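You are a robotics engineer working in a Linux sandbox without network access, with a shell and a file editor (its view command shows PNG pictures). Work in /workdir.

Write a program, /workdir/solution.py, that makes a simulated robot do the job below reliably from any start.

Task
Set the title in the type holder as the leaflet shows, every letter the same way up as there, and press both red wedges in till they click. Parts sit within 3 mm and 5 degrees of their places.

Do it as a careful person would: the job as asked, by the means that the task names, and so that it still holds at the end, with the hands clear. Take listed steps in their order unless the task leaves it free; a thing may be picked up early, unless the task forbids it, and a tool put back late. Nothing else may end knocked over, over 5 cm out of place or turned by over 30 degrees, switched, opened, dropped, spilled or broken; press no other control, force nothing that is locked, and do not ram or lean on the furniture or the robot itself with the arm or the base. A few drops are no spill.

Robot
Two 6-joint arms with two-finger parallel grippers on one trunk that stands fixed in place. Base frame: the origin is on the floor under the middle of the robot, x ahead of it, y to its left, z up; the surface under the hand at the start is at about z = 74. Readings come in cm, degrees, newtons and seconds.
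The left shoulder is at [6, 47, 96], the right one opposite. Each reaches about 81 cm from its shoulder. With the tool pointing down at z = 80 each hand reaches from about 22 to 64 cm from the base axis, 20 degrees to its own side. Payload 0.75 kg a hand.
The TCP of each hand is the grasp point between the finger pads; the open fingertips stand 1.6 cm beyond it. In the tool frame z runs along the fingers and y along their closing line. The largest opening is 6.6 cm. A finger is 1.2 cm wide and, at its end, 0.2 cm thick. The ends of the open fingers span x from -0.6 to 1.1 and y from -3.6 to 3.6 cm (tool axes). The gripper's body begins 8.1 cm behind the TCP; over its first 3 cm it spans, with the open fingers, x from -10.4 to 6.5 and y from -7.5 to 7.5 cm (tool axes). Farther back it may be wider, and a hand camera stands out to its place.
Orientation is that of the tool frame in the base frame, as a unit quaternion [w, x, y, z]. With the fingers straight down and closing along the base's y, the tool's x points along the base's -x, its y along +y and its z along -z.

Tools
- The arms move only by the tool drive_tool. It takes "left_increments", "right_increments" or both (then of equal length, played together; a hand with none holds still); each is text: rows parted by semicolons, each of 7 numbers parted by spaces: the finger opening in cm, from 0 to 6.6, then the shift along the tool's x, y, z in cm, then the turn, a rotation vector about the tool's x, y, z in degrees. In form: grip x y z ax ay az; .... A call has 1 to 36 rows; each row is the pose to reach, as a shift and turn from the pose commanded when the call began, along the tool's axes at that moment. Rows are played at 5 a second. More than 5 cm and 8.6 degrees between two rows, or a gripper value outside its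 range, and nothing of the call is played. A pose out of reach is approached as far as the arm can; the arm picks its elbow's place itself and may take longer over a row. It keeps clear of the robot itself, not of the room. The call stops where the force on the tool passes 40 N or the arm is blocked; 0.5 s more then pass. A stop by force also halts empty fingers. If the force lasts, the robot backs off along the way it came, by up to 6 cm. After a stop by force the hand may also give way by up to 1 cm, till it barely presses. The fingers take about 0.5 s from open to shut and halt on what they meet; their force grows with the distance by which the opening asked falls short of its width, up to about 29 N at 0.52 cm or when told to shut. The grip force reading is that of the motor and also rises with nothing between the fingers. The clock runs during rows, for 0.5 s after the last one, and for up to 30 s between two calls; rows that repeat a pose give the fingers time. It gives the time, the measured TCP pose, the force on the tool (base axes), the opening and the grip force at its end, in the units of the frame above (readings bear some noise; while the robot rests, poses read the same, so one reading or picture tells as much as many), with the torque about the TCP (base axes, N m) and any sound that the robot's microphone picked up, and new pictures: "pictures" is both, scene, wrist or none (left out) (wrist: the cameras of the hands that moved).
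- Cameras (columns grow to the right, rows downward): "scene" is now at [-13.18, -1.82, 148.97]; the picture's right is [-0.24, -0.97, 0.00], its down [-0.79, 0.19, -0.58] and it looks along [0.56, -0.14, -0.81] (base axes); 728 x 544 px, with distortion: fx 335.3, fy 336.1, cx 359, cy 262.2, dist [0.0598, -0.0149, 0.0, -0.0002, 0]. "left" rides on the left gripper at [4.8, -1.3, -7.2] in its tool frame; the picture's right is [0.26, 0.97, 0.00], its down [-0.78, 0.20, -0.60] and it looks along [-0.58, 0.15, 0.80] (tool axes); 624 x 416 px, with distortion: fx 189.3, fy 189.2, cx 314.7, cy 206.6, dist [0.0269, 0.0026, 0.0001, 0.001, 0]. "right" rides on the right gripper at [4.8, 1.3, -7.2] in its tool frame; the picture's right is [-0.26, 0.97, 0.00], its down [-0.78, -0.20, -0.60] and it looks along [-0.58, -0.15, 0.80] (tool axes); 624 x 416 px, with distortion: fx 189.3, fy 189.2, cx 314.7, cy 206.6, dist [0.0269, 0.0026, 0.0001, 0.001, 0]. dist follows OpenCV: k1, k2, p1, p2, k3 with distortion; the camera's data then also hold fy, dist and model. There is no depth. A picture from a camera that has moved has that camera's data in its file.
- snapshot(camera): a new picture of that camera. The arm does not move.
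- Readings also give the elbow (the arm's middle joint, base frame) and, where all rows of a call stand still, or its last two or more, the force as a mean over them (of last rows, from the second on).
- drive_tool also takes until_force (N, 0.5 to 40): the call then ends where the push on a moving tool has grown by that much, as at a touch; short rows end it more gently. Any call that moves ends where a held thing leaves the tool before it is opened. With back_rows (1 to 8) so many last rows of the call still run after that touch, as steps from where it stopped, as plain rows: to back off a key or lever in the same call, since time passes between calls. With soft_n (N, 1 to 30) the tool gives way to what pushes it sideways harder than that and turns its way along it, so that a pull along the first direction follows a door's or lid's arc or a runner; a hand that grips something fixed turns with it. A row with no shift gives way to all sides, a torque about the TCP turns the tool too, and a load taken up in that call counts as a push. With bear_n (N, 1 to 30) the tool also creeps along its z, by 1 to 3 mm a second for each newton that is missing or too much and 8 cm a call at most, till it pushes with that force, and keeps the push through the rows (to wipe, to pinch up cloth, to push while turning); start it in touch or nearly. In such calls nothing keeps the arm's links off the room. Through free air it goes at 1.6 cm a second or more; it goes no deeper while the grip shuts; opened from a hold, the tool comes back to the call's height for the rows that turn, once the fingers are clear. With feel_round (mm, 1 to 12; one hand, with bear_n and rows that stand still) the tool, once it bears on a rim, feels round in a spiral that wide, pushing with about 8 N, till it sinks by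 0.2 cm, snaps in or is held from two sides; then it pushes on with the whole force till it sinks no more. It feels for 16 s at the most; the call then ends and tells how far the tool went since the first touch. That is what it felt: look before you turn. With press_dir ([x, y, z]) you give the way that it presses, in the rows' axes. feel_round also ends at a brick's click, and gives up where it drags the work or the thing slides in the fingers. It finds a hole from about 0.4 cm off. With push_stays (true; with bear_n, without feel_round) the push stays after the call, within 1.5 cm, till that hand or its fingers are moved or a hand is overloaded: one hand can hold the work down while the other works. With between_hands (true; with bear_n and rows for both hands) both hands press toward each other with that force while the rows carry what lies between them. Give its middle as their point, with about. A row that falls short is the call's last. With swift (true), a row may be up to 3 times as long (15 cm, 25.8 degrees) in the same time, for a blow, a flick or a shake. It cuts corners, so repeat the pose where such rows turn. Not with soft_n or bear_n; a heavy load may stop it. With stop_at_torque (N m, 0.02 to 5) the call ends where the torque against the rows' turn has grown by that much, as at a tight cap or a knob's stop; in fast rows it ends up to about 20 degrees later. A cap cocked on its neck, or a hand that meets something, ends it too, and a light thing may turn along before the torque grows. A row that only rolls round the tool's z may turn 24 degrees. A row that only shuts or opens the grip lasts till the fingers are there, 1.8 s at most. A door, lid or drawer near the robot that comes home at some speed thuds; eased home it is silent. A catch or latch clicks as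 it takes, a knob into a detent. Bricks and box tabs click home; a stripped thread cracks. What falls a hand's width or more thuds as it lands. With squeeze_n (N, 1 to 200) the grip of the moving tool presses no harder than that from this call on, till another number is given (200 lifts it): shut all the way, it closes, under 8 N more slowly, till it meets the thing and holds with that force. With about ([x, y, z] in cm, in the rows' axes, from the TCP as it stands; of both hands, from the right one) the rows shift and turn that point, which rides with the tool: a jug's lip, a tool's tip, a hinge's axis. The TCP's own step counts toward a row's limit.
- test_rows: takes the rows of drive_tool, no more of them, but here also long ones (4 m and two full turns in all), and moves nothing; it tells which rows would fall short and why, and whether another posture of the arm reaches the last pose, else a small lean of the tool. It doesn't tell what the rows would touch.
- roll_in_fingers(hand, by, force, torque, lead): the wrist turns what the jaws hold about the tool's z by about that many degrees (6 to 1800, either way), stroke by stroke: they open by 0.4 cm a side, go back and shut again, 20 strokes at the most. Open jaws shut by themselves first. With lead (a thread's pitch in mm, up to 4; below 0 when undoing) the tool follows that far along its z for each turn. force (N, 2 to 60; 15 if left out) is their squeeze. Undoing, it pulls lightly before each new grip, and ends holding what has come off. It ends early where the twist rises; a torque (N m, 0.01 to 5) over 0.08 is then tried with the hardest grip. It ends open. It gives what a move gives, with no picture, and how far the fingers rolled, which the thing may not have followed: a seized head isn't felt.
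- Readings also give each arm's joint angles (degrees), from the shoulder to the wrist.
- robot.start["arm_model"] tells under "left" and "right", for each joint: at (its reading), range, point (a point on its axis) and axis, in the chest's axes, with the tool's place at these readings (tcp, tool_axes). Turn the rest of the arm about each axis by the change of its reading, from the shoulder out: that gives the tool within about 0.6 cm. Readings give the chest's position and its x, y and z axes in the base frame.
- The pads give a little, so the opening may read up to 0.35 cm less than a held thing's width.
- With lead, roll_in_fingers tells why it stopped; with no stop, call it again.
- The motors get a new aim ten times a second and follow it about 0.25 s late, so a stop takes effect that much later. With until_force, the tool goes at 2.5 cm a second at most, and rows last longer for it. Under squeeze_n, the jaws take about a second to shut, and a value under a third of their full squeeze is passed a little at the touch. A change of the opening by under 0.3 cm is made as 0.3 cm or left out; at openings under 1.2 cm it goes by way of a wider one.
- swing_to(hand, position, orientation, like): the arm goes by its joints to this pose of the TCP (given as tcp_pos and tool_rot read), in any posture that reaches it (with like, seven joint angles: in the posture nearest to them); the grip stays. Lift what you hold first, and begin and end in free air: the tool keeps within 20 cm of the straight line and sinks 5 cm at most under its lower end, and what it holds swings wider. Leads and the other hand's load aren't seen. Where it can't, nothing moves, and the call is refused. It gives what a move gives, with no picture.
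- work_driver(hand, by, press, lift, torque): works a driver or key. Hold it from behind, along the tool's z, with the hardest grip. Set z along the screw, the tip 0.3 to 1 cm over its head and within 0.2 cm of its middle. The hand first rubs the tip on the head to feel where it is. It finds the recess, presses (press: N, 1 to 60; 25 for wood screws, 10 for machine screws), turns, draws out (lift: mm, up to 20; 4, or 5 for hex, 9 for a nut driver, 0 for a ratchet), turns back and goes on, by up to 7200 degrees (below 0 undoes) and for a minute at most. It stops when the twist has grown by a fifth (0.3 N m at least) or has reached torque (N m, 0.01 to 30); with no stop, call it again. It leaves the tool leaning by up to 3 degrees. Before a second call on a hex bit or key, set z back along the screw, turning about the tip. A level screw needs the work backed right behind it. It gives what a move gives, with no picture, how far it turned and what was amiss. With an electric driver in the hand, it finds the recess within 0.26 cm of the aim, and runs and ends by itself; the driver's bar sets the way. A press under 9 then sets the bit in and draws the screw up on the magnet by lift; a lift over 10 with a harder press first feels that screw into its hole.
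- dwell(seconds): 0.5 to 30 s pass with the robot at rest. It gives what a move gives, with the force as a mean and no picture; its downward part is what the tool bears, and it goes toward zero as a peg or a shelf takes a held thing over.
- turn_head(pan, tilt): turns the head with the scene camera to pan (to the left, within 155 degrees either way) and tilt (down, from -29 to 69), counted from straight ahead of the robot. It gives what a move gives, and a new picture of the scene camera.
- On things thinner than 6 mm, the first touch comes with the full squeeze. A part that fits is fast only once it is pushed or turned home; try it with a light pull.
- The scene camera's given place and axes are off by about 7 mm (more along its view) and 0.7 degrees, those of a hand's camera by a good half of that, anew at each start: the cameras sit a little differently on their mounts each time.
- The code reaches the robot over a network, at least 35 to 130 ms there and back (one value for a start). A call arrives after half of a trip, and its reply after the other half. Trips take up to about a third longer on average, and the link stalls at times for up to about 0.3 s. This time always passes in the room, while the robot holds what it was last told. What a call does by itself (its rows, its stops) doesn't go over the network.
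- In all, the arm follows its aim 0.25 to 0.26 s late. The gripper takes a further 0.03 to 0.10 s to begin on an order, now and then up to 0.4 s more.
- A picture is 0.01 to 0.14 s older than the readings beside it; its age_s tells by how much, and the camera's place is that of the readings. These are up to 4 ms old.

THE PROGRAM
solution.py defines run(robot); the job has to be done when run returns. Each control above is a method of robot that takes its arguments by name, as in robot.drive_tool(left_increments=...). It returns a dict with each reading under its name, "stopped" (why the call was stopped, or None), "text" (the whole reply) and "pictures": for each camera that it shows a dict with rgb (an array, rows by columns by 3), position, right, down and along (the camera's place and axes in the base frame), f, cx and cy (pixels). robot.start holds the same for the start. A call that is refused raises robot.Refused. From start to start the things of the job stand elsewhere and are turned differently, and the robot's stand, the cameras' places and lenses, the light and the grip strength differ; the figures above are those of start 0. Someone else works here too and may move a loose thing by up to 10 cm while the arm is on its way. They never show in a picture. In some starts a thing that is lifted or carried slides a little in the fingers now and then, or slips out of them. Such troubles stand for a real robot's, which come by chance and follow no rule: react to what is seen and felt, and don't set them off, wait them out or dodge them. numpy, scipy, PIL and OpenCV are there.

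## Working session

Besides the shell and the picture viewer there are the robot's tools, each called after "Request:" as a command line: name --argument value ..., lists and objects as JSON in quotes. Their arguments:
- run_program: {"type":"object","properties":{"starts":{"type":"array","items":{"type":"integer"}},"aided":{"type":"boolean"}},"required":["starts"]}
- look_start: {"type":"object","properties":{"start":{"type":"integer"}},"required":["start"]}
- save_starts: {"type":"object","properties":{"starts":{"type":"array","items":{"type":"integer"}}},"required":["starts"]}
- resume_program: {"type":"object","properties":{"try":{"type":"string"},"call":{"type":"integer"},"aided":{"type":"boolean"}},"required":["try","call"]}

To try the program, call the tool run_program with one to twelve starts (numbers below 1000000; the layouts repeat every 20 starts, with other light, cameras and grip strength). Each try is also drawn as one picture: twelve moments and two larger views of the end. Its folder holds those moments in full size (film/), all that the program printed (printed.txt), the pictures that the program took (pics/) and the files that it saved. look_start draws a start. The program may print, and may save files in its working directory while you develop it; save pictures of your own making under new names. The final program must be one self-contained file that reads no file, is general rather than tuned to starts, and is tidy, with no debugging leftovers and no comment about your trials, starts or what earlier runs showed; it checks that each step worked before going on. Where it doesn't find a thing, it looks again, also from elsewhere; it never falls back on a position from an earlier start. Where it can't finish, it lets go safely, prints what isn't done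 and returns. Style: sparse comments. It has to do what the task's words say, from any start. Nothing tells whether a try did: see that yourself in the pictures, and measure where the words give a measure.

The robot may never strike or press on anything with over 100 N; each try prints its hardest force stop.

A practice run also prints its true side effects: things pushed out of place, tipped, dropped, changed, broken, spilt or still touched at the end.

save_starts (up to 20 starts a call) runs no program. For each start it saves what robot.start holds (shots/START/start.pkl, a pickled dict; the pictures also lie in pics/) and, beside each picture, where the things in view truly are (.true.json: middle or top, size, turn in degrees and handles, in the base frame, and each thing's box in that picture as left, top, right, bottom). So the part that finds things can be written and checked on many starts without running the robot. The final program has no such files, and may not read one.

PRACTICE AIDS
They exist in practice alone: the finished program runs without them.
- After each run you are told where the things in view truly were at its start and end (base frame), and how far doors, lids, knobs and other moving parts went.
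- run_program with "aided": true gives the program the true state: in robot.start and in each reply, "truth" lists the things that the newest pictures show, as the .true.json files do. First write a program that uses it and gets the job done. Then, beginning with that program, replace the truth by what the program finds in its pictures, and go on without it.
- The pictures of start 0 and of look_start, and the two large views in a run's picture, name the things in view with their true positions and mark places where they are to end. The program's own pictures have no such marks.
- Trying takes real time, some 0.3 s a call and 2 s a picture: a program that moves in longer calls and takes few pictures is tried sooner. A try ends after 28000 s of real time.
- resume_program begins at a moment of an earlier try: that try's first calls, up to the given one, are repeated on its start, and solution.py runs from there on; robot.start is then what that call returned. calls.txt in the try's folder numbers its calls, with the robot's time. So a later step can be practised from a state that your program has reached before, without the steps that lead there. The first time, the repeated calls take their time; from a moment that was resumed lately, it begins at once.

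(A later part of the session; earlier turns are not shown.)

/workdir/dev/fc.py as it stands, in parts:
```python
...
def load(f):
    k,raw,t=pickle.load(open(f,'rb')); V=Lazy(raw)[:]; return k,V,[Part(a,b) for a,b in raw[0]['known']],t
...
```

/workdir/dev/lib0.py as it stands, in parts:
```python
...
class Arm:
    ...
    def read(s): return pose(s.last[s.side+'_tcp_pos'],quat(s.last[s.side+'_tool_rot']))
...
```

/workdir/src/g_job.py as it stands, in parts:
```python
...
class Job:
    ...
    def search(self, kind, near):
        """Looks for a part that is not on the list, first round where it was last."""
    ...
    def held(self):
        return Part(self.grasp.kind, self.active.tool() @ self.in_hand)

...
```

```bash
cd /workdir && cat src/d_arm.py src/f_table.py
```

```text
# ---------------------------------------------------------------- arms

class Trouble(Exception):
    """A step did not work."""


class Stopped(Trouble):
    def __init__(self, goal):
        super().__init__('an arm was stopped on its way')
        self.goal = goal


class Dropped(Trouble):
    """The part has left the fingers."""


class Calibration:
    """Kalman filter over the holder's pose and, for each arm, joint offsets, sag and camera mount."""
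    PART = {'left': slice(6, 24), 'right': slice(24, 42)}

    def __init__(self):
        arm = [1.0, 1.2, 1.5, 2, 2.5, 3] + [0.01, 0.4, 0.4, 0.4, 0.4, 0.01] + [0.04, 0.04, 0.08, 0.2, 0.2, 0.1]
        self.x = np.zeros(42)
        self.P = spread(1.5, 1.5, 0.5, 0.05, 0.05, 3, *arm, *arm)
        self.origin = np.eye(4)

    def holder(self):
        return self.origin @ twist(self.x[:6])

    def linearise(self, view):
        """The holder as this view should see it, and how that depends on the state."""
        arm = view.arm
        tool, J = arm.chain.forward(view.q + arm.offsets(view.q))
        X = inv(tool @ arm.mount()) @ self.holder()
        to_tool = np.kron(np.eye(2), tool[:3, :3].T)
        joints = -adjoint(inv(arm.mount() @ X)) @ to_tool @ J
        A = np.eye(6, 42)
        A[:, self.PART[arm.side]] = np.hstack([joints, joints * arm.chain.levers(view.q), -adjoint(inv(X))])
        return X, A, 0.06 ** 2 * joints @ joints.T

    def doubt(self, view):
        _, A, noise = self.linearise(view)
        return A @ self.P @ A.T + 4 * noise + spread(0.08, 0.08, 0.08, 0.2, 0.2, 0.2)

    def learn(self, view, T, info):
        seen, before = inv(view.camera) @ T, self.x.copy()
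        blur_of_fit = inv(info + 1e-3 * np.eye(6)) + spread(0.02, 0.02, 0.04, 0.15, 0.15, 0.05)
        self.P[6:, 6:] += np.kron(np.eye(2), spread(*[0.03] * 6, *[0] * 12))
        for _ in range(3):
            X, A, noise = self.linearise(view)
            gain = self.P @ A.T @ inv(A @ self.P @ A.T + noise + blur_of_fit)
            self.x = before + gain @ (untwist(inv(X) @ seen) + A @ (self.x - before))
        self.P -= gain @ A @ self.P
        view.camera, view.tool = view.arm.camera_at(view.q), view.arm.tool_at(view.q)
        return view.camera @ seen


class Arm:
    """Moves the true tool in the holder's frame: the commands make up for joint offsets, droop and friction."""
    STIFFNESS = np.array([2, 4.3, 4, 0.96, 1.1, 0.25])  # N m a degree

    def __init__(self, robot, side, calibration):
        self.robot, self.side, self.calibration = robot, side, calibration
        self.sign = 1 if side == 'left' else -1
        self.chain = Chain(robot.start, side)
        self.absorb(robot.start)
        self.command = self.reading
        self.grip, self.load, self.clicks, self.gains = min(self.gap, 6.6), None, 0, np.ones(3)
        self.nominal_mount = self.base_mount = inv(self.reading) @ View(robot.start['pictures'][side]).camera
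        # Per joint: reading - command = lag . (1, lever, -direction of travel)
        self.lag = np.array([[0, 0, 0.25], [-0.6, 1.05, 0.78], [0.2, 0.3, 0.48],
                             [0, 0.8, 0.16], [0, 0.2, 0.1], [0, 0, 0.3]])
        self.lag_doubt = np.array([spread(0.2, 0.1, 0.15)] * 6)

    def absorb(self, reply):
        self.reply = reply
        w, x, y, z = reply[self.side + '_tool_rot']
        self.reading = pose(reply[self.side + '_tcp_pos'], Rotation.from_quat([x, y, z, w]).as_rotvec(degrees=True))
        self.q = self.chain.inverse(self.reading, np.array(reply[self.side + '_joint angles'])[Chain.JOINTS])
        self.gap = reply[self.side + '_finger_gap']
        self.force = np.array(reply[self.side + '_ft_force'], float)

    def offsets(self, q):
        x = self.calibration.x[Calibration.PART[self.side]]
        return x[:6] + x[6:12] * self.chain.levers(q)

    def mount(self):
        return self.base_mount @ twist(self.calibration.x[Calibration.PART[self.side]][12:])

    def tool_at(self, q):
        return inv(self.calibration.holder()) @ self.chain.forward(q + self.offsets(q))[0]

    def camera_at(self, q):
        return self.tool_at(q) @ self.mount()

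    def tool(self):
        return self.tool_at(self.q)

    def joints_for(self, T, near=None):
        q = self.chain.inverse(self.calibration.holder() @ T, near)
        return q - self.offsets(q)

    def strain(self, T):
        """How awkward a pose is for this arm; infinite out of reach."""
        if not 24 < norm(self.chain.wrist(self.calibration.holder() @ T)) < 60.3:
            return np.inf
        q = self.joints_for(T)
        room = np.minimum(q - self.chain.limits[:, 0], self.chain.limits[:, 1] - q)
        if q[2] < 28 or room.min() < 1 or room[5] < 12 or q[4] < 12 or abs(q[3]) > 100:
            return np.inf
        return max(0, 7 - room[1]) / 3 + max(0, 30 - q[4]) / 10 + max(0, 35 - room[5]) / 30

    def lag_terms(self, q, direction):
        return np.c_[np.ones(6), self.chain.levers(q), -direction]

    def drive(self, poses, grips, picture=False, **options):
        rows = [' '.join('%.4f' % v for v in (grip, *untwist(inv(self.command) @ T))) for T, grip in zip(poses, grips)]
        if picture:
            options['pictures'] = 'wrist'
        self.absorb(self.robot.drive_tool(**{self.side + '_increments': ';'.join(rows)}, **options))
        self.grip = grips[-1]
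        whole = not self.reply['stopped'] and 'out of reach' not in self.reply['text']
        self.command = poses[-1] if whole else self.reading
        heard = [line for line in self.reply['text'].splitlines() if line.startswith('heard')]
        self.clicks += any('snap' in line or 'click' in line for line in heard) - any('pop' in line for line in heard)
        if not whole or heard: say('   !!', self.reply['time_s'], heard, self.reply['stopped'], [l for l in self.reply['text'].split('\n') if 'reach' in l])  # DBG
        if self.load is not None and self.gap < self.load - 0.8:
            raise Dropped('a part slipped out of the fingers')
        return whole

    def line(self, *goals, speed=3.0):
        """Joint path along straight lines through the goals; speed in cm a row."""
        here, path = self.tool(), [self.q]
        for goal in goals:
            shift, turn = goal[:3, 3] - here[:3, 3], untwist(inv(here) @ goal)[3:]
            for s in ease(max(norm(shift) / speed, norm(turn) / 6.5)):
                path.append(self.joints_for(pose(s * shift) @ here @ pose(turn=s * turn), path[-1]))
            here = goal
        return path[1:]

    def sweep(self, q, goal, speed=3.0):
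        """Joint path that turns the joints evenly and changes the tool's height evenly."""
        start, end, path = self.tool_at(q), self.joints_for(goal), []
        for s in ease(max(norm((goal - start)[:3, 3]) / speed, np.abs(end - q).max() / 7)):
            between = q + s * (end - q)
            T = self.tool_at(between)
            T[2, 3] = start[2, 3] + s * (goal[2, 3] - start[2, 3])
            path.append(self.joints_for(T, between))
        return path

    def follow(self, path, grip=None, hold=1, touching=False, picture=False, **options):
        """Plays a joint path. False if it was cut short."""
        grip, before, goal = self.grip if grip is None else grip, self.q, path[-1]
        directions = np.clip(np.diff([self.q] + path, axis=0) / 0.03, -1, 1)
        directions = [directions[0], *directions, *[directions[-1]] * hold]
        commands = self.evened([self.aim(q, d) for q, d in zip([self.q] + path + [goal] * hold, directions)])
        whole = True
        while commands and whole:
            count = 36 if len(commands) <= 36 else 30
            batch, commands = commands[:count], commands[count:]
            whole = self.drive(batch, [grip] * len(batch), picture and not commands, **options)
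        if whole and not touching:
            self.learn_lag(goal, directions[-1], norm(goal - before))
        G = self.tool_at(goal); say('   mv', self.side[0], 't%.0f' % self.reply['time_s'], G[:3, 3], 'err', (self.tool() - G)[:3, 3], '%.1f' % norm(untwist(inv(self.tool()) @ G)[3:]), 'F', self.reply[self.side + '_ft_force'], 'g', self.gap)  # DBG
        return whole

    def move(self, *goals, speed=3.0, **options):
        return self.follow(self.line(*goals, speed=speed), **options)

    def aim(self, q, direction):
        """The command that brings the joints to q when they arrive in this direction."""
        return self.chain.within_limits(q - (self.lag_terms(q, direction) * self.lag).sum(1))

    def evened(self, commands):
        """Splits rows that are longer than a row may be."""
        rows = [self.command]
        for T in commands:
            last, step = rows[-1], untwist(inv(rows[-1]) @ T)
            n = int(max(norm(step[:3]) / 4.8, norm(step[3:]) / 8.3)) + 1
            rows += [last @ twist(step * i / n) for i in range(1, n + 1)]
        return rows[1:]

    def learn_lag(self, goal, direction, travel):
        for j, terms in enumerate(self.lag_terms(goal, direction)):
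            P = self.lag_doubt[j]
            P += spread(0.02 + 0.002 * min(travel, 60), 0, 0.01)
            if abs(direction[j]) == 1:
                gain = P @ terms / (terms @ P @ terms + 0.05 ** 2)
                self.lag[j] += gain * np.clip(self.q[j] - goal[j], -0.6, 0.6)
                P -= np.outer(gain, terms @ P)

    def nudged(self, command, shift):
        """The command with the wrist, which has little friction, turned for the level part of a shift.

        Also returns the height that is still to be made up by the arm.
        """
        length = self.chain.hand_length
        rest, x, y = np.linalg.solve(np.c_[UP, self.tool()[:3, :2]], shift)
        turn = np.degrees(np.clip([-y, x, 0], -0.9, 0.9) / (length + 2))
        return command @ pose((0, 0, -length), turn) @ pose((0, 0, length)), rest

    def glide(self, *commands, rows=2):
        poses = [self.command]
        for command in commands:
            command = self.chain.within_limits(self.chain.inverse(command, self.q))
            last, step = poses[-1], untwist(inv(poses[-1]) @ command)
            poses += [last @ twist(step * (i + 1) / rows) for i in range(rows)]
        poses = self.evened(poses[1:] + poses[-1:])
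        return self.drive(poses, [self.grip] * len(poses))

    def creep(self, shift):
        """Carries a descent on by a small shift; True if something holds the hand up."""
        here = self.tool()
        command, rest = self.nudged(self.command, shift)
        self.glide(lifted(command, min(rest, 0)), rows=int(norm(shift) / 0.35) + 1)
        say('   creep', shift, 'err', (self.tool() - here)[:3, 3] - shift, 'F', self.force)  # DBG
        return (self.tool() - here)[2, 3] - shift[2] > 0.2 and self.force[2] > 2.7

    def wiggle(self, middle, sway):
        self.glide(*(self.nudged(self.command, middle + s * sway)[0] for s in (1, -1, 0)), rows=3)

    def bear_down(self, newtons, shift):
        """Adds to a straight downward push, while the wrist makes a small level shift."""
        torques = np.degrees(self.chain.forward(self.q)[1][2]) / 100 * -newtons
        before, after = (self.chain.forward(self.q + step)[0] for step in (0, torques / self.STIFFNESS))
        return self.glide(self.nudged(after @ inv(before) @ self.command, shift)[0])

    def relax(self, grip, **options):
        """Takes the push out of the joints, then sets the fingers."""
        rows, self.load = self.evened([self.aim(self.q, np.zeros(6))] * 2), None
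        return self.drive(rows + rows[-1:] * 2, [self.grip] * len(rows) + [grip] * 2, **options)

    def swing(self, T):
        q = self.joints_for(T)
        self.command = self.chain.forward(q)[0]
        x, y, z, w = Rotation.from_matrix(self.command[:3, :3]).as_quat().tolist()
        self.absorb(self.robot.swing_to(hand=self.side, position=self.command[:3, 3].tolist(),
                                        orientation=[w, x, y, z], like=np.insert(q, 2, 0).tolist()))

    def fingers(self, grip, rows=2, **options):
        return self.drive([self.command] * rows, [grip] * rows, **options)

    def look(self):
        if self.side not in (self.reply.get('pictures') or {}):
            self.absorb(self.robot.snapshot(camera=self.side))
        view = View(self.reply['pictures'][self.side], self.gains)
        view.arm, view.q, view.gap, view.whole = self, self.q, self.gap, view.free
        view.camera, view.tool = self.camera_at(self.q), self.tool()
        pieces = both_fingers([FINGER[0], np.vstack([FINGER[0][4:], FINGER[1], FINGER_ROOT])], self.gap)
        view.tag = getattr(self, 'tag', ''); SHOTS.append(dict(side=self.side, reply=self.reply, q=self.q, camera=view.camera, tool=view.tool, gains=self.gains, mount=self.mount(), holder=self.calibration.holder(), tag=getattr(self, 'tag', '')))  # DBG
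        return view.without([apply(view.tool, piece) for piece in pieces])


def finger_outline(view):
    """Sub-pixel points where the dark fingers stand against a light background."""
    grey = view.img.mean(2)
    light = np.percentile(grey[280:400, 290:335], 80)
    dark = np.median(grey[view.free < view.whole])
    blobs = ndimage.label(grey < (light + dark) / 2)[0]
    mask = np.isin(blobs, blobs[-20][blobs[-20] > 0]).astype(np.uint8)
    contours = cv2.findContours(mask, cv2.RETR_EXTERNAL, cv2.CHAIN_APPROX_NONE)[0]
    if not contours:
        return np.zeros((0, 2))
    points = np.vstack(contours)[:, 0]
    normals = np.stack([cv2.Sobel(blur(grey, 1), -1, *d)[points[:, 1], points[:, 0]] for d in ((1, 0), (0, 1))], 1)
    normals /= norm(normals, axis=1, keepdims=True) + 1e-9
    across = points[:, None] + np.arange(-3, 3.1, 0.25)[:, None] * normals[:, None]
    profile = ndimage.map_coordinates(grey, across.T[::-1], order=1, mode='nearest').T
    inside, outside = profile[:, :2].mean(1), profile[:, -2:].mean(1)
    shift = 3.125 - 0.25 * (profile - inside[:, None]).sum(1) / (outside - inside + 1e-6)
    u, v = (points - view.K[:2, 2]).T
    near_tips = (np.abs(u) < 90) & (v < 30)
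    good = (outside > 0.85 * light) & (np.abs(shift) < 1.5) & (np.abs(u) < 250) & (v < 180)
    return (points + shift[:, None] * normals)[good & (near_tips | (np.arange(len(u)) % 6 == 0))]


def calibrate_mount(arm):
    """Finds where the camera sits on the hand from the outline of the fingers at three openings."""
    shots = []
    for grip in (6.6, 4.2, 2.5):
        arm.fingers(grip, picture=True)
        view = arm.look()
        shots.append((view, finger_outline(view)))
    if min(len(points) for _, points in shots) < 60:
        return False

    def misfit(x):
        rows = []
        for view, points in shots:
            distances = []
            for piece in both_fingers(FINGER, view.gap):
                hull = view.outline(inv(arm.nominal_mount @ twist(x)), piece)
                normals = (np.roll(hull, -1, 0) - hull)[:, ::-1] * [1, -1]
                normals /= norm(normals, axis=1, keepdims=True) + 1e-9
                distances.append((points @ normals.T - (hull * normals).sum(1)).max(1))
            rows.append(np.min(distances, 0))
        return np.concatenate(rows)

    x, trust = np.zeros(6), inv(spread(*[0.15] * 6))
    for scale in np.repeat([10, 3, 1, 0.5], 6):
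        rest = misfit(x)
        J = np.stack([(misfit(x + d) - rest) / 0.005 for d in 0.005 * np.eye(6)], 1)
        weighted = J.T / (1 + (rest / scale) ** 2)
        x -= np.linalg.solve(weighted @ J + trust, weighted @ rest + trust @ x)
    agreeing = np.mean(np.abs(misfit(x)) < 0.6)
    say('mount', arm.side, x, '%.2f' % agreeing, len(rest))  # DBG
    if agreeing > 0.55:
        arm.base_mount = arm.nominal_mount @ twist(x)
    return agreeing > 0.55


class Table:
    """What the head camera shows round the holder: the galleys, and how high the hand has to stay."""
    STEP, HALF, TALL = 0.5, np.array([36, 56]), 8.7

    def __init__(self, view):
        self.galleys = self.seek_galleys(view)
        img, seen = view.rectify(np.eye(4), self.HALF, self.STEP)
        self.x, self.y = x, y = np.meshgrid(*(np.arange(-h, h + 0.1, self.STEP) for h in self.HALF), indexing='ij')
        shades = blur(tone(img), 0.7)
        edges = np.hypot(cv2.Sobel(shades, -1, 1, 0), cv2.Sobel(shades, -1, 0, 1)).max(2) / 8 > 0.07
        self.off_holder = np.minimum(np.maximum(np.abs(x) - 4.8, np.abs(y) - 9), np.hypot(x - x.clip(0, 11), y) - 1)
        self.off_galleys = np.min([self.outside(g, x, y) for g in self.galleys] + [x * 0 + 99], 0)
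        near_parts = np.min([self.outside(g, x - dx, y) for g in self.galleys for dx in (0, 2.5)] + [x * 0 + 99], 0)
        foreign = (edges | (seen == 0)) & (self.off_holder > 2.8) & (near_parts > 2)
        self.off_foreign = ndimage.distance_transform_edt(~foreign) * self.STEP
        backdrop = np.where(foreign & (x > 13), x, 99).min(0)
        self.floor = np.max([np.where(self.off_holder < 2, 3, np.where(self.off_galleys < 2.5, 2, 1.2)),
                             self.TALL * (self.off_foreign < 2), 4 * (x + 1 - ndimage.minimum_filter1d(backdrop, 7))], 0)

    @staticmethod
    def outside(galley, x, y):
        u, v = np.tensordot(galley[:2, :2].T, [x - galley[0, 3], y - galley[1, 3]], 1)
        return np.maximum(np.abs(u) - GALLEY[0], np.abs(v) - GALLEY[1])

    def seek_galleys(self, view):
        template = np.zeros((51, 33, 2), np.float32)
        template[4:-4, 4:-4] = -1, 0.5
        found, plane = [], pose((0, 0, GALLEY[2]))
        for turn in range(-90, 90, 4):
            img, seen = view.rectify(plane @ flat(0, 0, 0, turn), (48, 48), self.STEP)
            score = correlate(tone(img), seen, blur(template, 0.7))
            for i, j in np.argwhere((score > 0.6) & (score == ndimage.maximum_filter(score, 15))):
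                shift = (np.array([i, j]) + [25, 16]) * self.STEP - 48
                found.append((score[i, j], flat(0, 0, 0, turn) @ pose((*shift, 0))))
        galleys = []
        for _, T in sorted(found, key=lambda f: -f[0]):
            if 12 < norm(T[:2, 3]) < 40 and all(norm((T - g)[:2, 3]) > 11 for g in galleys):
                galleys.append(T)
                say('galley', '%.2f' % _, T[:2, 3], '%.0f' % yaw_of(T))  # DBG
        return galleys[:2]

    def at(self, layer, x, y):
        return ndimage.map_coordinates(layer, (np.array([x, y]).reshape(2, -1) + self.HALF[:, None]) / self.STEP,
                                       order=0, mode='nearest')

    def within(self, x, y):
        """Whether a spot is clear of things that do not belong to the job."""
        return self.at(self.off_foreign, x, y)[0] > 1 or self.at(self.off_galleys, x, y)[0] < 0

    def intrusion(self, tool, gap):
        """The share of the fingers that reaches in among foreign things."""
        points = apply(tool, np.vstack(both_fingers([FINGER[0][[2, 3, 7, 9]]], gap)))
        return np.mean((self.at(self.off_foreign, *points[:, :2].T) < 1.5) & (points[:, 2] < self.TALL))

    def settle(self, part):
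        """A part that lies about flat beside the holder is brought to the height of the table or its galley."""
        off = self.at(self.off_galleys, *part.middle[:2])[0]
        middle = np.ptp(apply(part.stance, BOX[part.kind])[:, 2]) / 2
        rise = min((z + middle - part.middle[2] for z in [0] * int(off > -1.5) + [GALLEY[2]] * int(off < 1.5)), key=abs)
        if part.on_holder() or abs(rise) > 0.7 or tilt_of(part.pose @ inv(part.stance)) > 14:
            return part
        return Part(part.kind, lifted(part.pose, rise), part.score, part.gain)

    def headroom(self, tool, parts):
        """How far the gripper's body stays above what it must not touch."""
        points = apply(tool, HAND)
        floor = self.at(self.floor, *points[:, :2].T)
        if parts:
            tops = np.array([(*part.middle[:2], part.corners[:, 2].max() + 0.8) for part in parts])
            floor = np.maximum(floor, ((norm(points[:, None, :2] - tops[:, :2], axis=2) < 4) * tops[:, 2]).max(1))
        return (points[:, 2] - floor).min()
```

```bash
cd /workdir && ls v | head -80; ls start0/pics; ls runs | tail -5
```

```text
a.png
b.png
c.txt
d1.txt
g0.png
g12.png
g16.png
g4.png
g8.png
ly.txt
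000_left.json
000_left.png
000_right.json
000_right.png
000_scene.json
000_scene.png
024_start89
024_start90
024_start92
024_start94
024_start95
```

View /workdir/start0/pics/000_scene.png

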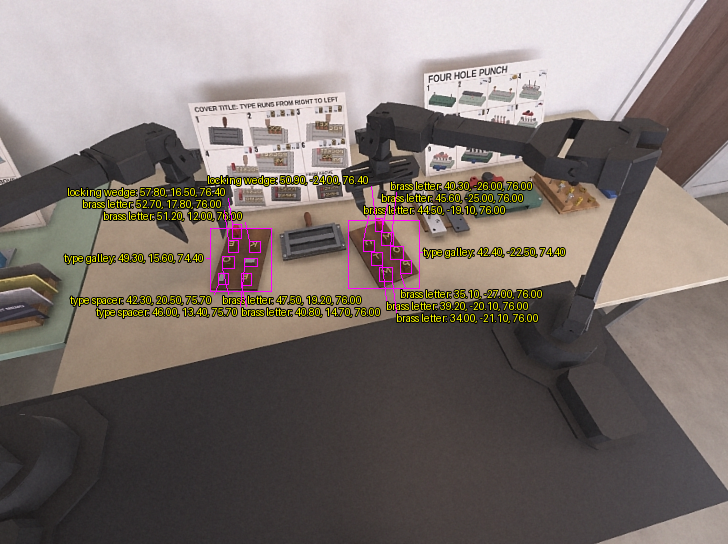

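```bash
cd /workdir && ls runs/020_start40 runs/020_start40/film; ls shots/0 shots/0/pics 2>/dev/null; python3 - <<'EOF'
import json,glob
for f in glob.glob('/workdir/shots/0/**/*scene*.true.json',recursive=True):
    d=json.load(open(f))
    for t in (d if isinstance(d,list) else d.get('things',d)):
        print(str(t)[:230])
EOF
```

```text
runs/020_start40:
calls.txt
film
film.png
log.txt
pics
printed.txt
shots.pkl
solution.py

runs/020_start40/film:
00_0s.png
01_34s.png
02_60s.png
03_97s.png
04_125s.png
05_178s.png
06_228s.png
07_320s.png
08_402s.png
09_551s.png
10_648s.png
11_732s.png
shots/0:
pics
start.pkl

shots/0/pics:
000_left.json
000_left.png
000_left.true.json
000_right.json
000_right.png
000_right.true.json
000_scene.json
000_scene.png
000_scene.true.json
{'name': 'brass letter', 'centre': [35.1, -27.0, 76.0], 'size': [1.7, 2.5, 2.3], 'yaw': -79.0, 'tilt': 0, 'foot_top_z': [74.8, 77.1], 'box': [400, 260, 411, 273]}
{'name': 'brass letter', 'centre': [47.5, 19.2, 76.0], 'size': [2.2, 2.5, 2.3], 'yaw': -101.0, 'tilt': 0, 'foot_top_z': [74.8, 77.1], 'box': [222, 256, 234, 268]}
{'name': 'brass letter', 'centre': [44.5, -19.1, 76.0], 'size': [2.0, 2.5, 2.3], 'yaw': 9.0, 'tilt': 0, 'foot_top_z': [74.8, 77.1], 'box': [363, 240, 374, 251]}
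{'name': 'brass letter', 'centre': [51.2, 12.0, 76.0], 'size': [1.9, 2.5, 2.3], 'yaw': -110.0, 'tilt': 0, 'foot_top_z': [74.8, 77.1], 'box': [249, 241, 260, 252]}
{'name': 'brass letter', 'centre': [40.8, 14.7, 76.0], 'size': [1.6, 2.5, 2.3], 'yaw': -105.0, 'tilt': 0, 'foot_top_z': [74.8, 77.1], 'box': [241, 273, 251, 285]}
{'name': 'brass letter', 'centre': [39.2, -20.1, 76.0], 'size': [1.8, 2.5, 2.3], 'yaw': -76.0, 'tilt': 0, 'foot_top_z': [74.8, 77.1], 'box': [371, 252, 382, 265]}
{'name': 'type spacer', 'centre': [46.0, 13.4, 75.7], 'size': [1.3, 2.5, 1.9], 'yaw': 169.0, 'tilt': 0, 'foot_top_z': [74.8, 76.7], 'box': [244, 258, 257, 266]}
{'name': 'brass letter', 'centre': [34.0, -21.1, 76.0], 'size': [2.4, 2.5, 2.3], 'yaw': -77.0, 'tilt': 0, 'foot_top_z': [74.8, 77.1], 'box': [379, 267, 392, 281]}
{'name': 'brass letter', 'centre': [52.7, 17.8, 76.0], 'size': [1.6, 2.5, 2.3], 'yaw': -105.0, 'tilt': 0, 'foot_top_z': [74.8, 77.1], 'box': [228, 240, 238, 252]}
{'name': 'brass letter', 'centre': [45.6, -25.0, 76.0], 'size': [2.4, 2.5, 2.3], 'yaw': -74.0, 'tilt': 0, 'foot_top_z': [74.8, 77.1], 'box': [381, 232, 393, 245]}
{'name': 'brass letter', 'centre': [40.3, -26.0, 76.0], 'size': [2.2, 2.5, 2.3], 'yaw': 13.0, 'tilt': 0, 'foot_top_z': [74.8, 77.1], 'box': [390, 246, 403, 259]}
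{'name': 'type spacer', 'centre': [42.3, 20.5, 75.7], 'size': [1.3, 2.5, 1.9], 'yaw': -105.0, 'tilt': 0, 'foot_top_z': [74.8, 76.7], 'box': [218, 273, 228, 284]}
{'name': 'locking wedge', 'centre': [57.8, 16.5, 76.4], 'size': [1.4, 2.5, 3.3], 'yaw': -109.0, 'tilt': 0, 'foot_top_z': [74.8, 78.1], 'box': [232, 224, 241, 238]}
{'name': 'locking wedge', 'centre': [50.9, -24.0, 76.4], 'size': [1.4, 2.5, 3.3], 'yaw': -79.0, 'tilt': 0, 'foot_top_z': [74.8, 78.1], 'box': [375, 218, 382, 231]}
{'name': 'type galley', 'centre': [42.4, -22.5, 74.4], 'size': [12.0, 21.0, 0.8], 'yaw': -79.0, 'tilt': 0, 'foot_top_z': [74.0, 74.8], 'box': [348, 220, 419, 288]}
{'name': 'type galley', 'centre': [49.3, 15.6, 74.4], 'size': [12.0, 21.0, 0.8], 'yaw': -105.0, 'tilt': 0, 'foot_top_z': [74.0, 74.8], 'box': [210, 228, 271, 291]}
```

```bash
cd /workdir && ls runs/001*/pics runs/002*/pics 2>/dev/null | head -50; ls pics | head; sed -n 1,20p dev/m.py
```

```text
runs/002_start0/pics:
000_left.json
000_left.png
000_right.json
000_right.png
000_scene.json
000_scene.png
002_right.json
002_right.png
004_right.json
004_right.png
005_right.json
005_right.png
006_right.json
006_right.png
008_right.json
008_right.png
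009_right.json
009_right.png
010_right.json
010_right.png
012_right.json
012_right.png
013_right.json
013_right.png
014_right.json
014_right.png
015_right.json
015_right.png
017_right.json
017_right.png
018_right.json
018_right.png
020_right.json
020_right.png
023_right.json
023_right.png
024_right.json
024_right.png
027_right.json
027_right.png
029_right.json
029_right.png
029_scene.json
029_scene.png
030_right.json
030_right.png
031_right.json
031_right.png
import sys, cv2, numpy as np
# m.py out scale cols files...   (prefix r: rotates by 180)
out,sc,cols=sys.argv[1],float(sys.argv[2]),int(sys.argv[3])
ims=[]
for f in sys.argv[4:]:
    rot=f.startswith('r:'); f=f[2:] if rot else f
    crop=None
    if '@' in f: f,c=f.split('@'); crop=[int(x) for x in c.split(',')]
    im=cv2.imread(f)
    if crop: im=im[crop[1]:crop[3],crop[0]:crop[2]]
    if rot: im=im[::-1,::-1]
    im=cv2.resize(im,None,fx=sc,fy=sc,interpolation=cv2.INTER_CUBIC)
    cv2.putText(im,f.split('/')[-1][:-4],(5,18),0,.55,(0,255,255),1)
    ims.append(im)
h=max(i.shape[0] for i in ims); w=max(i.shape[1] for i in ims)
ims=[cv2.copyMakeBorder(i,0,h-i.shape[0],0,w-i.shape[1],cv2.BORDER_CONSTANT) for i in ims]
while len(ims)%cols: ims.append(ims[0]*0)
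cv2.imwrite(out,np.vstack([np.hstack(ims[i:i+cols]) for i in range(0,len(ims),cols)]))
```

```bash
cd /workdir && python3 dev/m.py v/a.png 0.36 5 $(ls runs/002_start0/pics/0[0-3]*_right.png | head -15)
```

```text
(no output)
```

View /workdir/v/a.png

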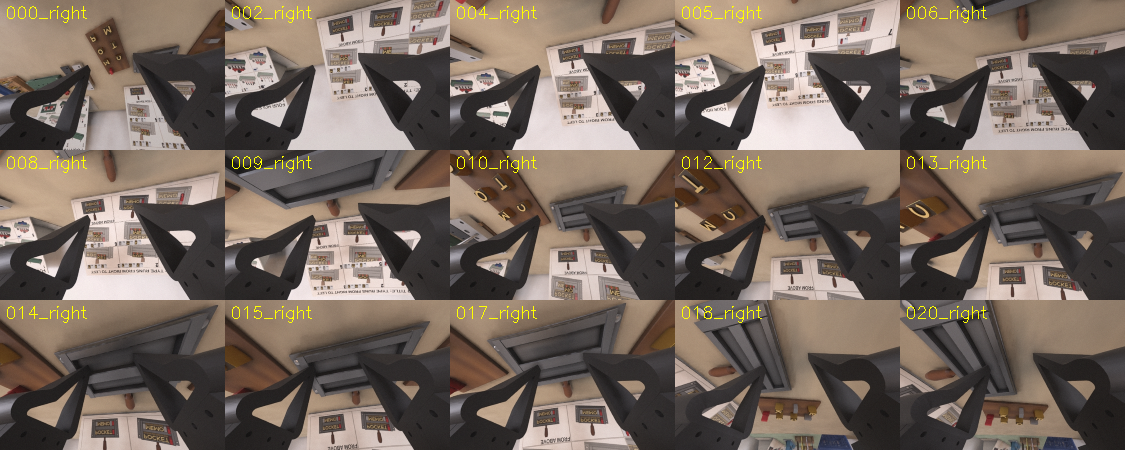

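```bash
cd /workdir && python3 dev/m.py v/a.png 1.9 2 r:runs/002_start0/pics/005_right.png@200,0,624,300 r:runs/002_start0/pics/009_right.png@150,140,574,416; python3 dev/m.py v/b.png 4 1 runs/002_start0/pics/029_scene.png@150,60,420,240
```

```text
(no output)
```

View /workdir/v/a.png

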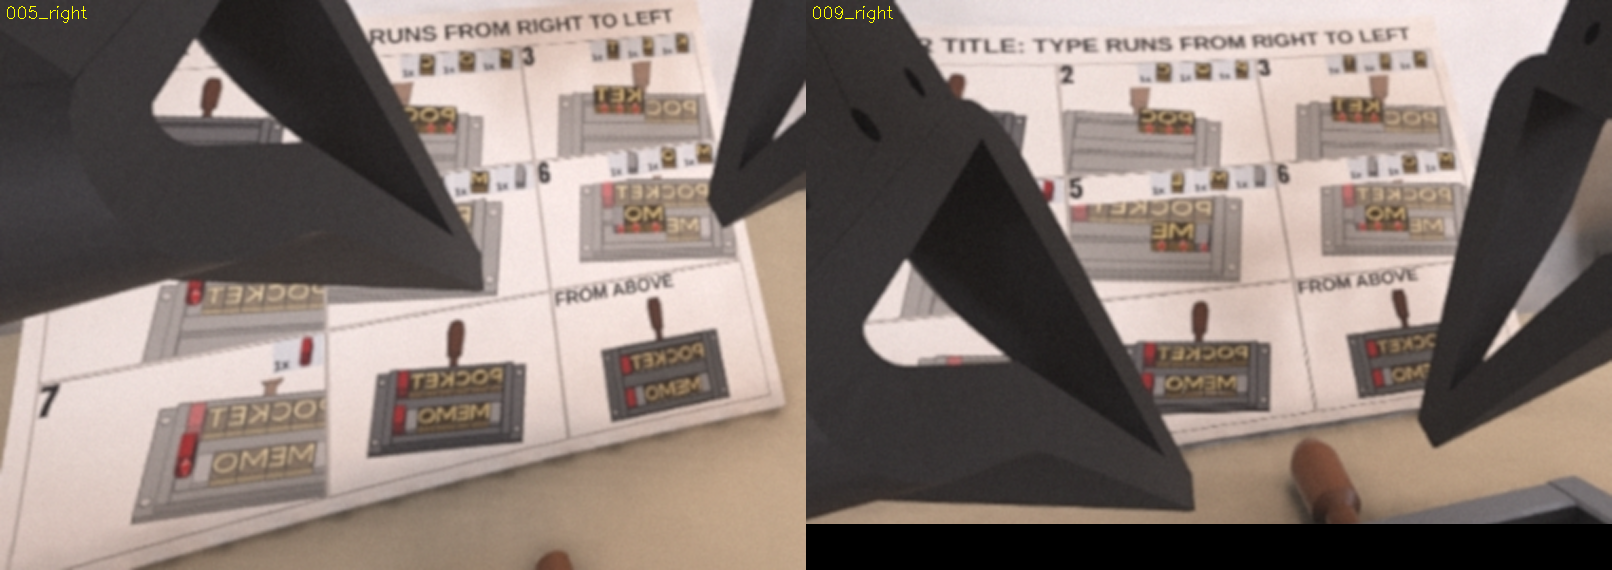

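View /workdir/v/b.png

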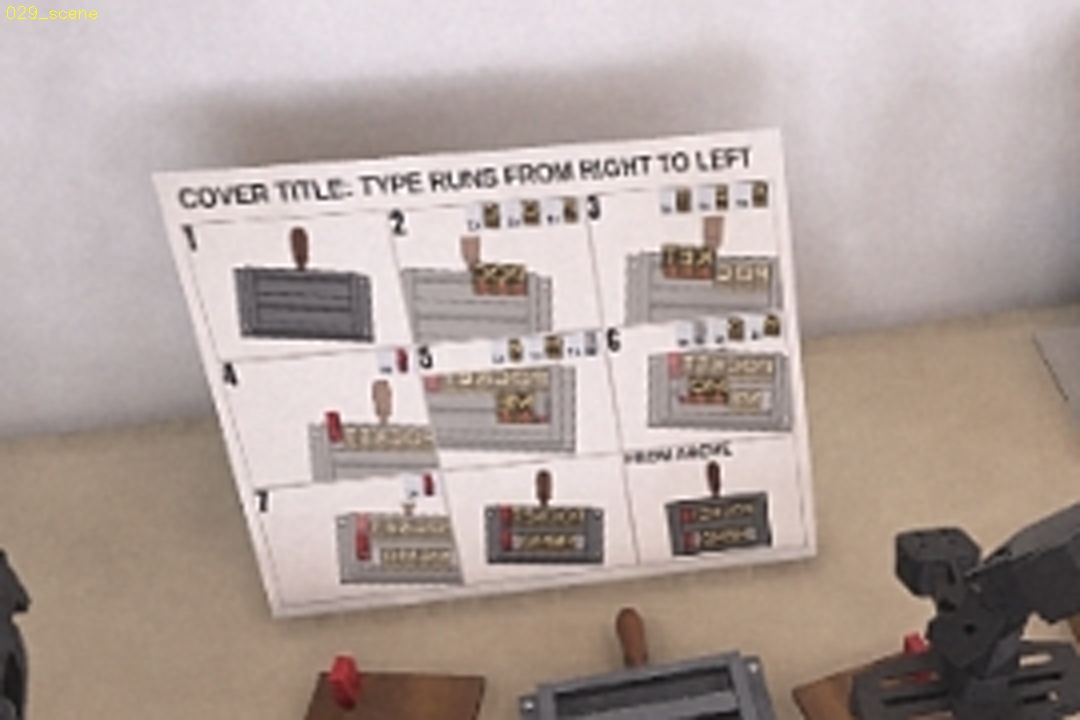

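```bash
cd /workdir && grep -n "!!" runs/021_start79/log.txt | cut -c1-220 | head -20; cat /tmp/fc0 /tmp/fc1 | wc -l
```

```text
436:   !! 743.6 ['heard: snap'] None []
723:   !! 1202.5 ['heard: snap'] stopped in row 3 (right hand): the force on the tool passed its limit at 42 N (the readings are from after the stop); the commanded pose is now the measured one []
18
```

```bash
cd /workdir && sed -n 692,735p runs/021_start79/log.txt | cut -c1-170
```

```text
  seen [wedge(-11.0 0.1 -0.03 -1 q0.86/750!)]
   mv r t1165 [-11.01  -0.89   5.18] err [-0.05  0.08  0.02] 0.1 F [-0.6, 0.3, 1.3] g 3.49
   creep [ 0.05 -0.07 -1.46] err [ 0.16 -0.07  0.19] F [1.2 1.  1.9]
   creep [-0.11  0.05 -0.64] err [-0.19 -0.12 -0.28] F [0.  0.2 1.3]
  gripped 2.09 [-0.17 -0.15 -0.27]
   mv r t1172 [-11.18  -1.05   8.25] err [-0.06 -0.02  0.02] 0.1 F [0.6, -0.4, -2.4] g 2.09
  held [-0.01  0.05  0.02  1.13 -0.01 -0.18] 0.94
   mv r t1175 [-2.17  4.62  8.25] err [ 0.06 -0.01  0.22] 0.4 F [-5.9, -4.8, 0.1] g 2.09
   mv r t1177 [-2.18  4.63  6.77] err [0.1  0.01 0.11] 0.4 F [0.2, 0.4, 1.4] g 2.09
  held [-0.01 -0.07  0.04 -0.91 -0.01 -0.  ] 0.89
  holder [-0.04 -0.01  0.02  0.36 -0.01 -0.26] 0.67 2.8
   mv r t1178 [-2.19  4.64  5.93] err [-0.11  0.02 -0.05] 0.4 F [-1.3, -1.4, 1.4] g 2.09
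   creep [ 0.11 -0.   -0.49] err [-0.17 -0.15 -0.07] F [-2.4 -1.8  0.7]
   creep [ 0.19  0.15 -0.75] err [0.07 0.03 0.35] F [-2.6 -3.5  5.6]
  enter [ 0.09 -0.12  0.5 ] True [-2.8 -1.4  2. ]
   creep [-0.09  0.12 -0.5 ] err [ 0.11 -0.15  0.24] F [-2.1 -3.6  4.8]
  enter [ 0.1  -0.13  0.25] True [-2.1 -3.6  4.8]
  press [ 0.07 -0.14  0.16] [-4.6 -4.3  8.6]
  press [ 0.07 -0.15  0.16] [-4.7 -4.6 10.5]
  press [ 0.08 -0.15  0.15] [-1.6 -2.3 13.7]
  press [ 0.09 -0.15  0.15] [-0.6 -0.7 16.1]
  press [ 0.08 -0.15  0.16] [-1.  -0.2 16.1]
  press [ 0.07 -0.15  0.16] [-0.9 -0.3 18.1]
  press [ 0.08 -0.17  0.15] [-4.2 -3.1 21.3]
  press [ 0.07 -0.15  0.11] [ 2.3  2.5 25.8]
  press [ 0.06 -0.15  0.11] [ 1.9  3.2 26.3]
  press [ 0.07 -0.15  0.11] [ 4.   3.9 30.6]
  press [ 0.07 -0.16  0.1 ] [-1.5  0.2 32.6]
  press [ 0.07 -0.18  0.09] [ 1.5  1.6 33.2]
  press [ 0.08 -0.18  0.09] [-2.7 -0.5 34.7]
  press [ 0.07 -0.17  0.1 ] [-4.1 -1.6 34.7]
   !! 1202.5 ['heard: snap'] stopped in row 3 (right hand): the force on the tool passed its limit at 42 N (the readings are from after the stop); the commanded pose is n
  press [ 0.02 -0.12  0.09] [-1.  -0.8 -0.7]
   mv r t1206 [-2.08  4.6   7.86] err [0.43 0.33 1.08] 1.1 F [0.3, 0.9, -2.7] g 2.88
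   mv r t1211 [-15.   -30.01  17.  ] err [0.26 0.03 0.53] 1.7 F [2.5, 0.7, -0.6] g 2.88
```

```bash
cd /workdir && python3 - <<'EOF'
import glob,re
for r in sorted(glob.glob('runs/0[12][0-9]_*')):
    try: L=open(r+'/log.txt').read().split('\n')
    except: continue
    out=[];n=0;last=None
    for l in L:
        if l.startswith('  enter'): n=0; last=l
        if l.startswith('  press'): n+=1; last=l
        if 'snap' in l and '!!' in l:
            v=[float(x) for x in re.findall(r'-?\d+\.?\d*',last)] if last else []
            out.append('n%d %s'%(n,' '.join('%.2f'%x for x in v[:3])+' F%.0f'%v[-1] if v else ''))
    if out: print(r[5:],' | '.join(out), 'presses',sum(l.startswith('  press') for l in L))
EOF
```

```text
012_start1 n5 -0.09 -0.39 -0.11 F20 presses 6
012_start6 n7 -0.13 -0.10 -0.13 F18 presses 8
015_start0 n3 -0.01 -0.05 -0.04 F10 | n4 0.05 -0.15 0.14 F15 presses 9
015_start10 n5 -0.11 -0.23 0.01 F13 | n3 0.01 -0.03 0.41 F13 | n4 0.11 -0.10 0.31 F17 presses 41
015_start11 n6 -0.09 -0.20 0.16 F17 presses 7
017_start16 n7 -0.06 -0.05 0.06 F19 | n2 0.02 -0.09 0.01 F10 presses 11
017_start17 n4 -0.09 -0.10 -0.26 F10 presses 5
017_start18 n5 -0.06 -0.11 -0.03 F14 | n8 0.03 -0.11 0.19 F24 presses 15
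018_start1 n7 0.02 -0.02 0.07 F19 | n8 0.04 -0.02 0.20 F24 presses 17
018_start19 n7 -0.01 -0.02 -0.00 F17 presses 8
019_start22 n2 0.02 -0.11 0.31 F13 | n4 0.01 -0.08 0.10 F14 presses 8
019_start24 n6 -0.02 -0.19 -0.04 F17 | n7 0.11 -0.26 0.18 F21 presses 15
019_start26 n8 -0.11 -0.03 0.06 F19 | n8 -0.12 0.06 -0.16 F19 presses 18
019_start29 n5 -0.05 -0.07 0.14 F16 | n4 0.12 -0.16 0.14 F13 presses 11
019_start38 n6 -0.04 -0.06 0.16 F18 | n7 -0.08 -0.05 0.03 F17 presses 15
019_start39 n5 -0.03 -0.10 -0.01 F14 | n8 0.07 -0.25 0.13 F23 presses 15
020_start40 n9 -0.12 -0.07 -0.04 F25 | n6 0.05 -0.04 0.23 F20 presses 17
020_start41 n8 -0.02 -0.12 0.15 F24 | n3 -0.05 -0.06 0.10 F10 presses 13
020_start43 n8 -0.07 -0.07 0.14 F23 | n3 -0.01 0.03 0.13 F10 presses 13
020_start45 n4 -0.05 -0.10 0.06 F13 | n6 -0.02 -0.13 -0.01 F16 presses 12
020_start47 n11 -0.00 -0.05 0.09 F27 | n10 0.01 -0.18 0.23 F27 presses 23
020_start50 n5 0.03 -0.15 0.10 F14 | n8 0.17 -0.13 0.03 F23 presses 15
020_start51 n5 -0.02 -0.10 0.03 F14 | n5 0.02 -0.11 0.27 F18 presses 12
020_start53 n6 -0.05 -0.12 0.09 F18 | n6 0.01 -0.20 0.26 F18 presses 14
021_start62 n3 -0.00 -0.12 0.19 F11 | n8 -0.02 -0.05 0.13 F22 presses 13
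021_start68 n6 0.00 -0.07 0.09 F19 | n6 0.06 -0.02 0.17 F20 presses 14
021_start76 n7 0.07 -0.06 0.29 F23 | n9 0.00 -0.09 -0.02 F23 presses 18
021_start79 n3 -0.04 -0.09 -0.12 F14 | n14 0.07 -0.17 0.10 F35 presses 19
022_start81 n5 0.02 -0.07 0.01 F16 | n9 0.01 -0.05 0.19 F24 presses 16
022_start83 n3 0.00 -0.31 0.06 F11 | n7 0.05 -0.22 0.11 F20 presses 12
022_start85 n7 0.04 -0.08 0.13 F21 | n5 0.01 -0.07 0.14 F17 presses 14
022_start87 n5 -0.00 -0.03 -0.02 F13 presses 6
024_start89 n8 -0.01 -0.07 -0.01 F22 | n6 -0.01 -0.03 0.04 F19 presses 16
024_start90 n6 0.02 -0.13 0.10 F17 | n3 0.14 -0.08 0.28 F14 presses 11
024_start92 n6 -0.03 -0.08 -0.06 F17 | n4 0.12 -0.13 0.08 F14 presses 12
024_start94 n10 -0.02 -0.18 -0.05 F25 presses 11
024_start95 n4 -0.01 -0.15 0.02 F11 | n9 0.04 -0.23 0.10 F24 presses 15
```

```bash
cd /workdir && python3 - <<'EOF'
import glob,re
rows=[]
for r in sorted(glob.glob('runs/019_*')+glob.glob('runs/02[0-9]_*')):
    try: L=open(r+'/log.txt').read().split('\n')
    except: continue
    n=0;last=None;plan=None;held=None
    for l in L:
        if l.startswith('PLAN'): plan=l
        if l.startswith('  held'): held=l
        if l.startswith('   mv'): mv=l
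        if l.startswith('  enter'): n=0; last=l
        if l.startswith('  press'): n+=1; last=l
        if 'snap' in l and '!!' in l:
            v=[float(x) for x in re.findall(r'-?\d+\.?\d*',last)]
            g=re.search(r"<wedge \('(.)', (-?\d+), (-?\d+)",plan).groups()
            x=float(re.findall(r'wedge\((-?[\d.]+)',plan)[-1])
            rows.append((g[0],x>0,g[2],v[-1],r[5:],n,v[:2],v[3:5],held.split(']')[0][7:]))
for r in sorted(rows): print(*r)
EOF
```

```text
l False 30 10.4 020_start41 3 [-0.05, -0.06] [-0.5, 1.6] [ 0.    0.02  0.01 -0.06 -0.    0.01
l False 30 14.3 019_start22 4 [0.01, -0.08] [-4.7, 4.1] [ 0.    0.04 -0.01  0.17  0.01  0.09
l False 30 16.8 022_start85 5 [0.01, -0.07] [1.5, -0.7] [ 0.    0.02 -0.   -0.11  0.    0.03
l False 30 18.9 024_start89 6 [-0.01, -0.03] [-3.2, 3.8] [-0.    0.06  0.07  0.46 -0.01  0.05
l False 30 19.3 019_start26 8 [-0.12, 0.06] [2.6, -4.8] [ 0.    0.04 -0.02  1.38  0.01  0.03
l False 30 19.8 021_start68 6 [0.06, -0.02] [-3.3, 4.9] [-0.    0.01  0.02  0.35 -0.01  0.04
l False 30 22.3 021_start62 8 [-0.02, -0.05] [-2.7, 3.3] [ 0.   -0.01  0.01 -0.71  0.   -0.03
l False 30 24.1 022_start81 9 [0.01, -0.05] [0.5, 1.8] [ 0.   -0.01  0.02 -0.15  0.    0.02
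l True 30 13.9 019_start39 5 [-0.03, -0.1] [3.7, -3.4] [-0.01 -0.04 -0.02  0.6  -0.02 -0.09
l True 30 13.9 021_start79 3 [-0.04, -0.09] [-3.7, 1.8] [-0.02  0.04  0.01  1.49 -0.06  0.08
l True 30 23.4 021_start76 7 [0.07, -0.06] [-1.7, 1.4] [ 0.    0.05 -0.04 -0.04  0.01  0.07
l True 30 25.4 020_start40 9 [-0.12, -0.07] [0.7, -0.7] [ 0.    0.01 -0.11  0.34  0.   -0.03
l True 35 10.7 021_start62 3 [-0.0, -0.12] [-0.2, -1.7] [-0.01 -0.08 -0.06  0.35 -0.01  0.01
l True 35 10.7 024_start95 4 [-0.01, -0.15] [1.3, -2.5] [ 0.   -0.15  0.   -1.04  0.    0.13
l True 35 11.3 022_start83 3 [0.0, -0.31] [-6.5, 5.6] [ 0.   -0.15  0.02 -1.82 -0.01 -0.12
l True 35 12.6 020_start45 4 [-0.05, -0.1] [4.9, -5.8] [-0.   -0.06  0.02 -0.59 -0.01  0.13
l True 35 13.1 022_start87 5 [-0.0, -0.03] [2.3, -0.6] [-0.01 -0.07  0.   -0.61 -0.03 -0.12
l True 35 13.4 019_start22 2 [0.02, -0.11] [-4.4, 4.0] [-0.    0.02 -0.01 -0.33 -0.    0.04
l True 35 14.3 020_start50 5 [0.03, -0.15] [-1.3, 1.2] [ 0.   -0.09 -0.03 -0.69 -0.   -0.1 
l True 35 14.4 020_start51 5 [-0.02, -0.1] [-1.1, 1.1] [-0.    0.03 -0.06  0.51 -0.    0.02
l True 35 15.6 019_start29 5 [-0.05, -0.07] [-4.4, 3.1] [-0.    0.02 -0.05  0.47  0.   -0.  
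l True 35 15.8 022_start81 5 [0.02, -0.07] [1.8, -1.3] [ 0.01 -0.06 -0.03 -0.91 -0.01 -0.11
l True 35 16.8 024_start92 6 [-0.03, -0.08] [1.4, -0.8] [-0.    0.02  0.   -0.21 -0.   -0.04
l True 35 17.0 019_start24 6 [-0.02, -0.19] [-3.4, 3.6] [-0.01 -0.12 -0.01 -1.5  -0.05 -0.05
l True 35 17.2 024_start90 6 [0.02, -0.13] [0.0, 0.7] [ 0.   -0.04  0.   -0.65 -0.    0.07
l True 35 17.5 020_start53 6 [-0.05, -0.12] [-3.4, 1.8] [-0.01 -0.08 -0.02 -1.57 -0.02  0.01
l True 35 18.3 019_start38 6 [-0.04, -0.06] [-2.9, 1.5] [-0.   -0.    0.    0.29 -0.    0.05
l True 35 19.0 021_start68 6 [0.0, -0.07] [-5.3, 3.7] [-0.   -0.06  0.01 -0.33 -0.02 -0.07
l True 35 19.3 019_start26 8 [-0.11, -0.03] [1.2, -2.2] [-0.    0.13 -0.08  1.78 -0.01 -0.02
l True 35 20.6 022_start85 7 [0.04, -0.08] [-2.1, 0.9] [-0.   -0.03  0.   -0.17 -0.    0.06
l True 35 21.6 024_start89 8 [-0.01, -0.07] [-5.7, 5.0] [-0.01  0.05  0.04  0.29 -0.02  0.03
l True 35 22.6 020_start43 8 [-0.07, -0.07] [-4.3, 3.6] [ 0.    0.01  0.02  0.04 -0.    0.  
l True 35 23.9 020_start41 8 [-0.02, -0.12] [-1.0, 0.3] [ 0.   -0.07 -0.01 -0.58 -0.   -0.05
l True 35 24.9 024_start94 10 [-0.02, -0.18] [2.5, -2.4] [-0.   -0.09 -0.    1.04 -0.01 -0.06
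l True 35 27.2 020_start47 11 [-0.0, -0.05] [-5.0, 2.6] [ 0.   -0.02 -0.01 -0.16  0.    0.03
r False 24 10.1 020_start43 3 [-0.01, 0.03] [4.5, 4.4] [-0.    0.15  0.11  3.36 -0.    0.08
r False 24 16.3 020_start45 6 [-0.02, -0.13] [0.7, -1.3] [-0.    0.01  0.01  0.68 -0.   -0.06
r False 24 16.9 019_start38 7 [-0.08, -0.05] [4.0, 4.7] [-0.    0.15 -0.01  3.33 -0.    0.07
r False 24 17.8 020_start51 5 [0.02, -0.11] [-4.2, -4.0] [-0.01 -0.02  0.08  0.08 -0.03 -0.02
r False 24 17.9 020_start53 6 [0.01, -0.2] [-2.3, -0.8] [-0.   -0.03 -0.05 -0.14 -0.   -0.05
r False 24 20.5 020_start40 6 [0.05, -0.04] [-1.3, -1.6] [ 0.    0.03  0.1   0.58 -0.   -0.05
r False 24 22.9 021_start76 9 [0.0, -0.09] [3.5, 1.9] [-0.    0.01  0.01  1.4  -0.01  0.01
r False 24 23.3 020_start50 8 [0.17, -0.13] [-5.6, -7.6] [ 0.    0.15  0.02  1.34 -0.01  0.06
r False 30 13.1 019_start29 4 [0.12, -0.16] [-1.1, -1.5] [-0.   -0.02  0.04 -0.25 -0.01  0.03
r False 30 13.8 024_start90 3 [0.14, -0.08] [-2.0, -2.9] [-0.    0.05  0.03  0.93 -0.01  0.19
r False 30 14.2 024_start92 4 [0.12, -0.13] [0.5, -0.2] [-0.   -0.07  0.02 -0.91  0.    0.  
r False 30 19.6 022_start83 7 [0.05, -0.22] [-3.1, -3.0] [-0.   -0.16  0.04 -2.83 -0.    0.04
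r False 30 20.8 019_start24 7 [0.11, -0.26] [-1.1, -1.1] [-0.    0.24  0.13  4.01  0.    0.02
r False 30 22.8 019_start39 8 [0.07, -0.25] [1.1, 1.0] [-0.   -0.04  0.04 -2.3  -0.01  0.06
r False 30 23.8 024_start95 9 [0.04, -0.23] [2.0, 3.7] [ 0.   -0.12  0.07 -2.82 -0.    0.08
r False 30 27.3 020_start47 10 [0.01, -0.18] [-2.3, -3.2] [-0.    0.01  0.07 -0.47  0.   -0.06
r False 30 34.7 021_start79 14 [0.07, -0.17] [-4.1, -1.6] [-0.01 -0.07  0.04 -0.91 -0.01 -0.  
```

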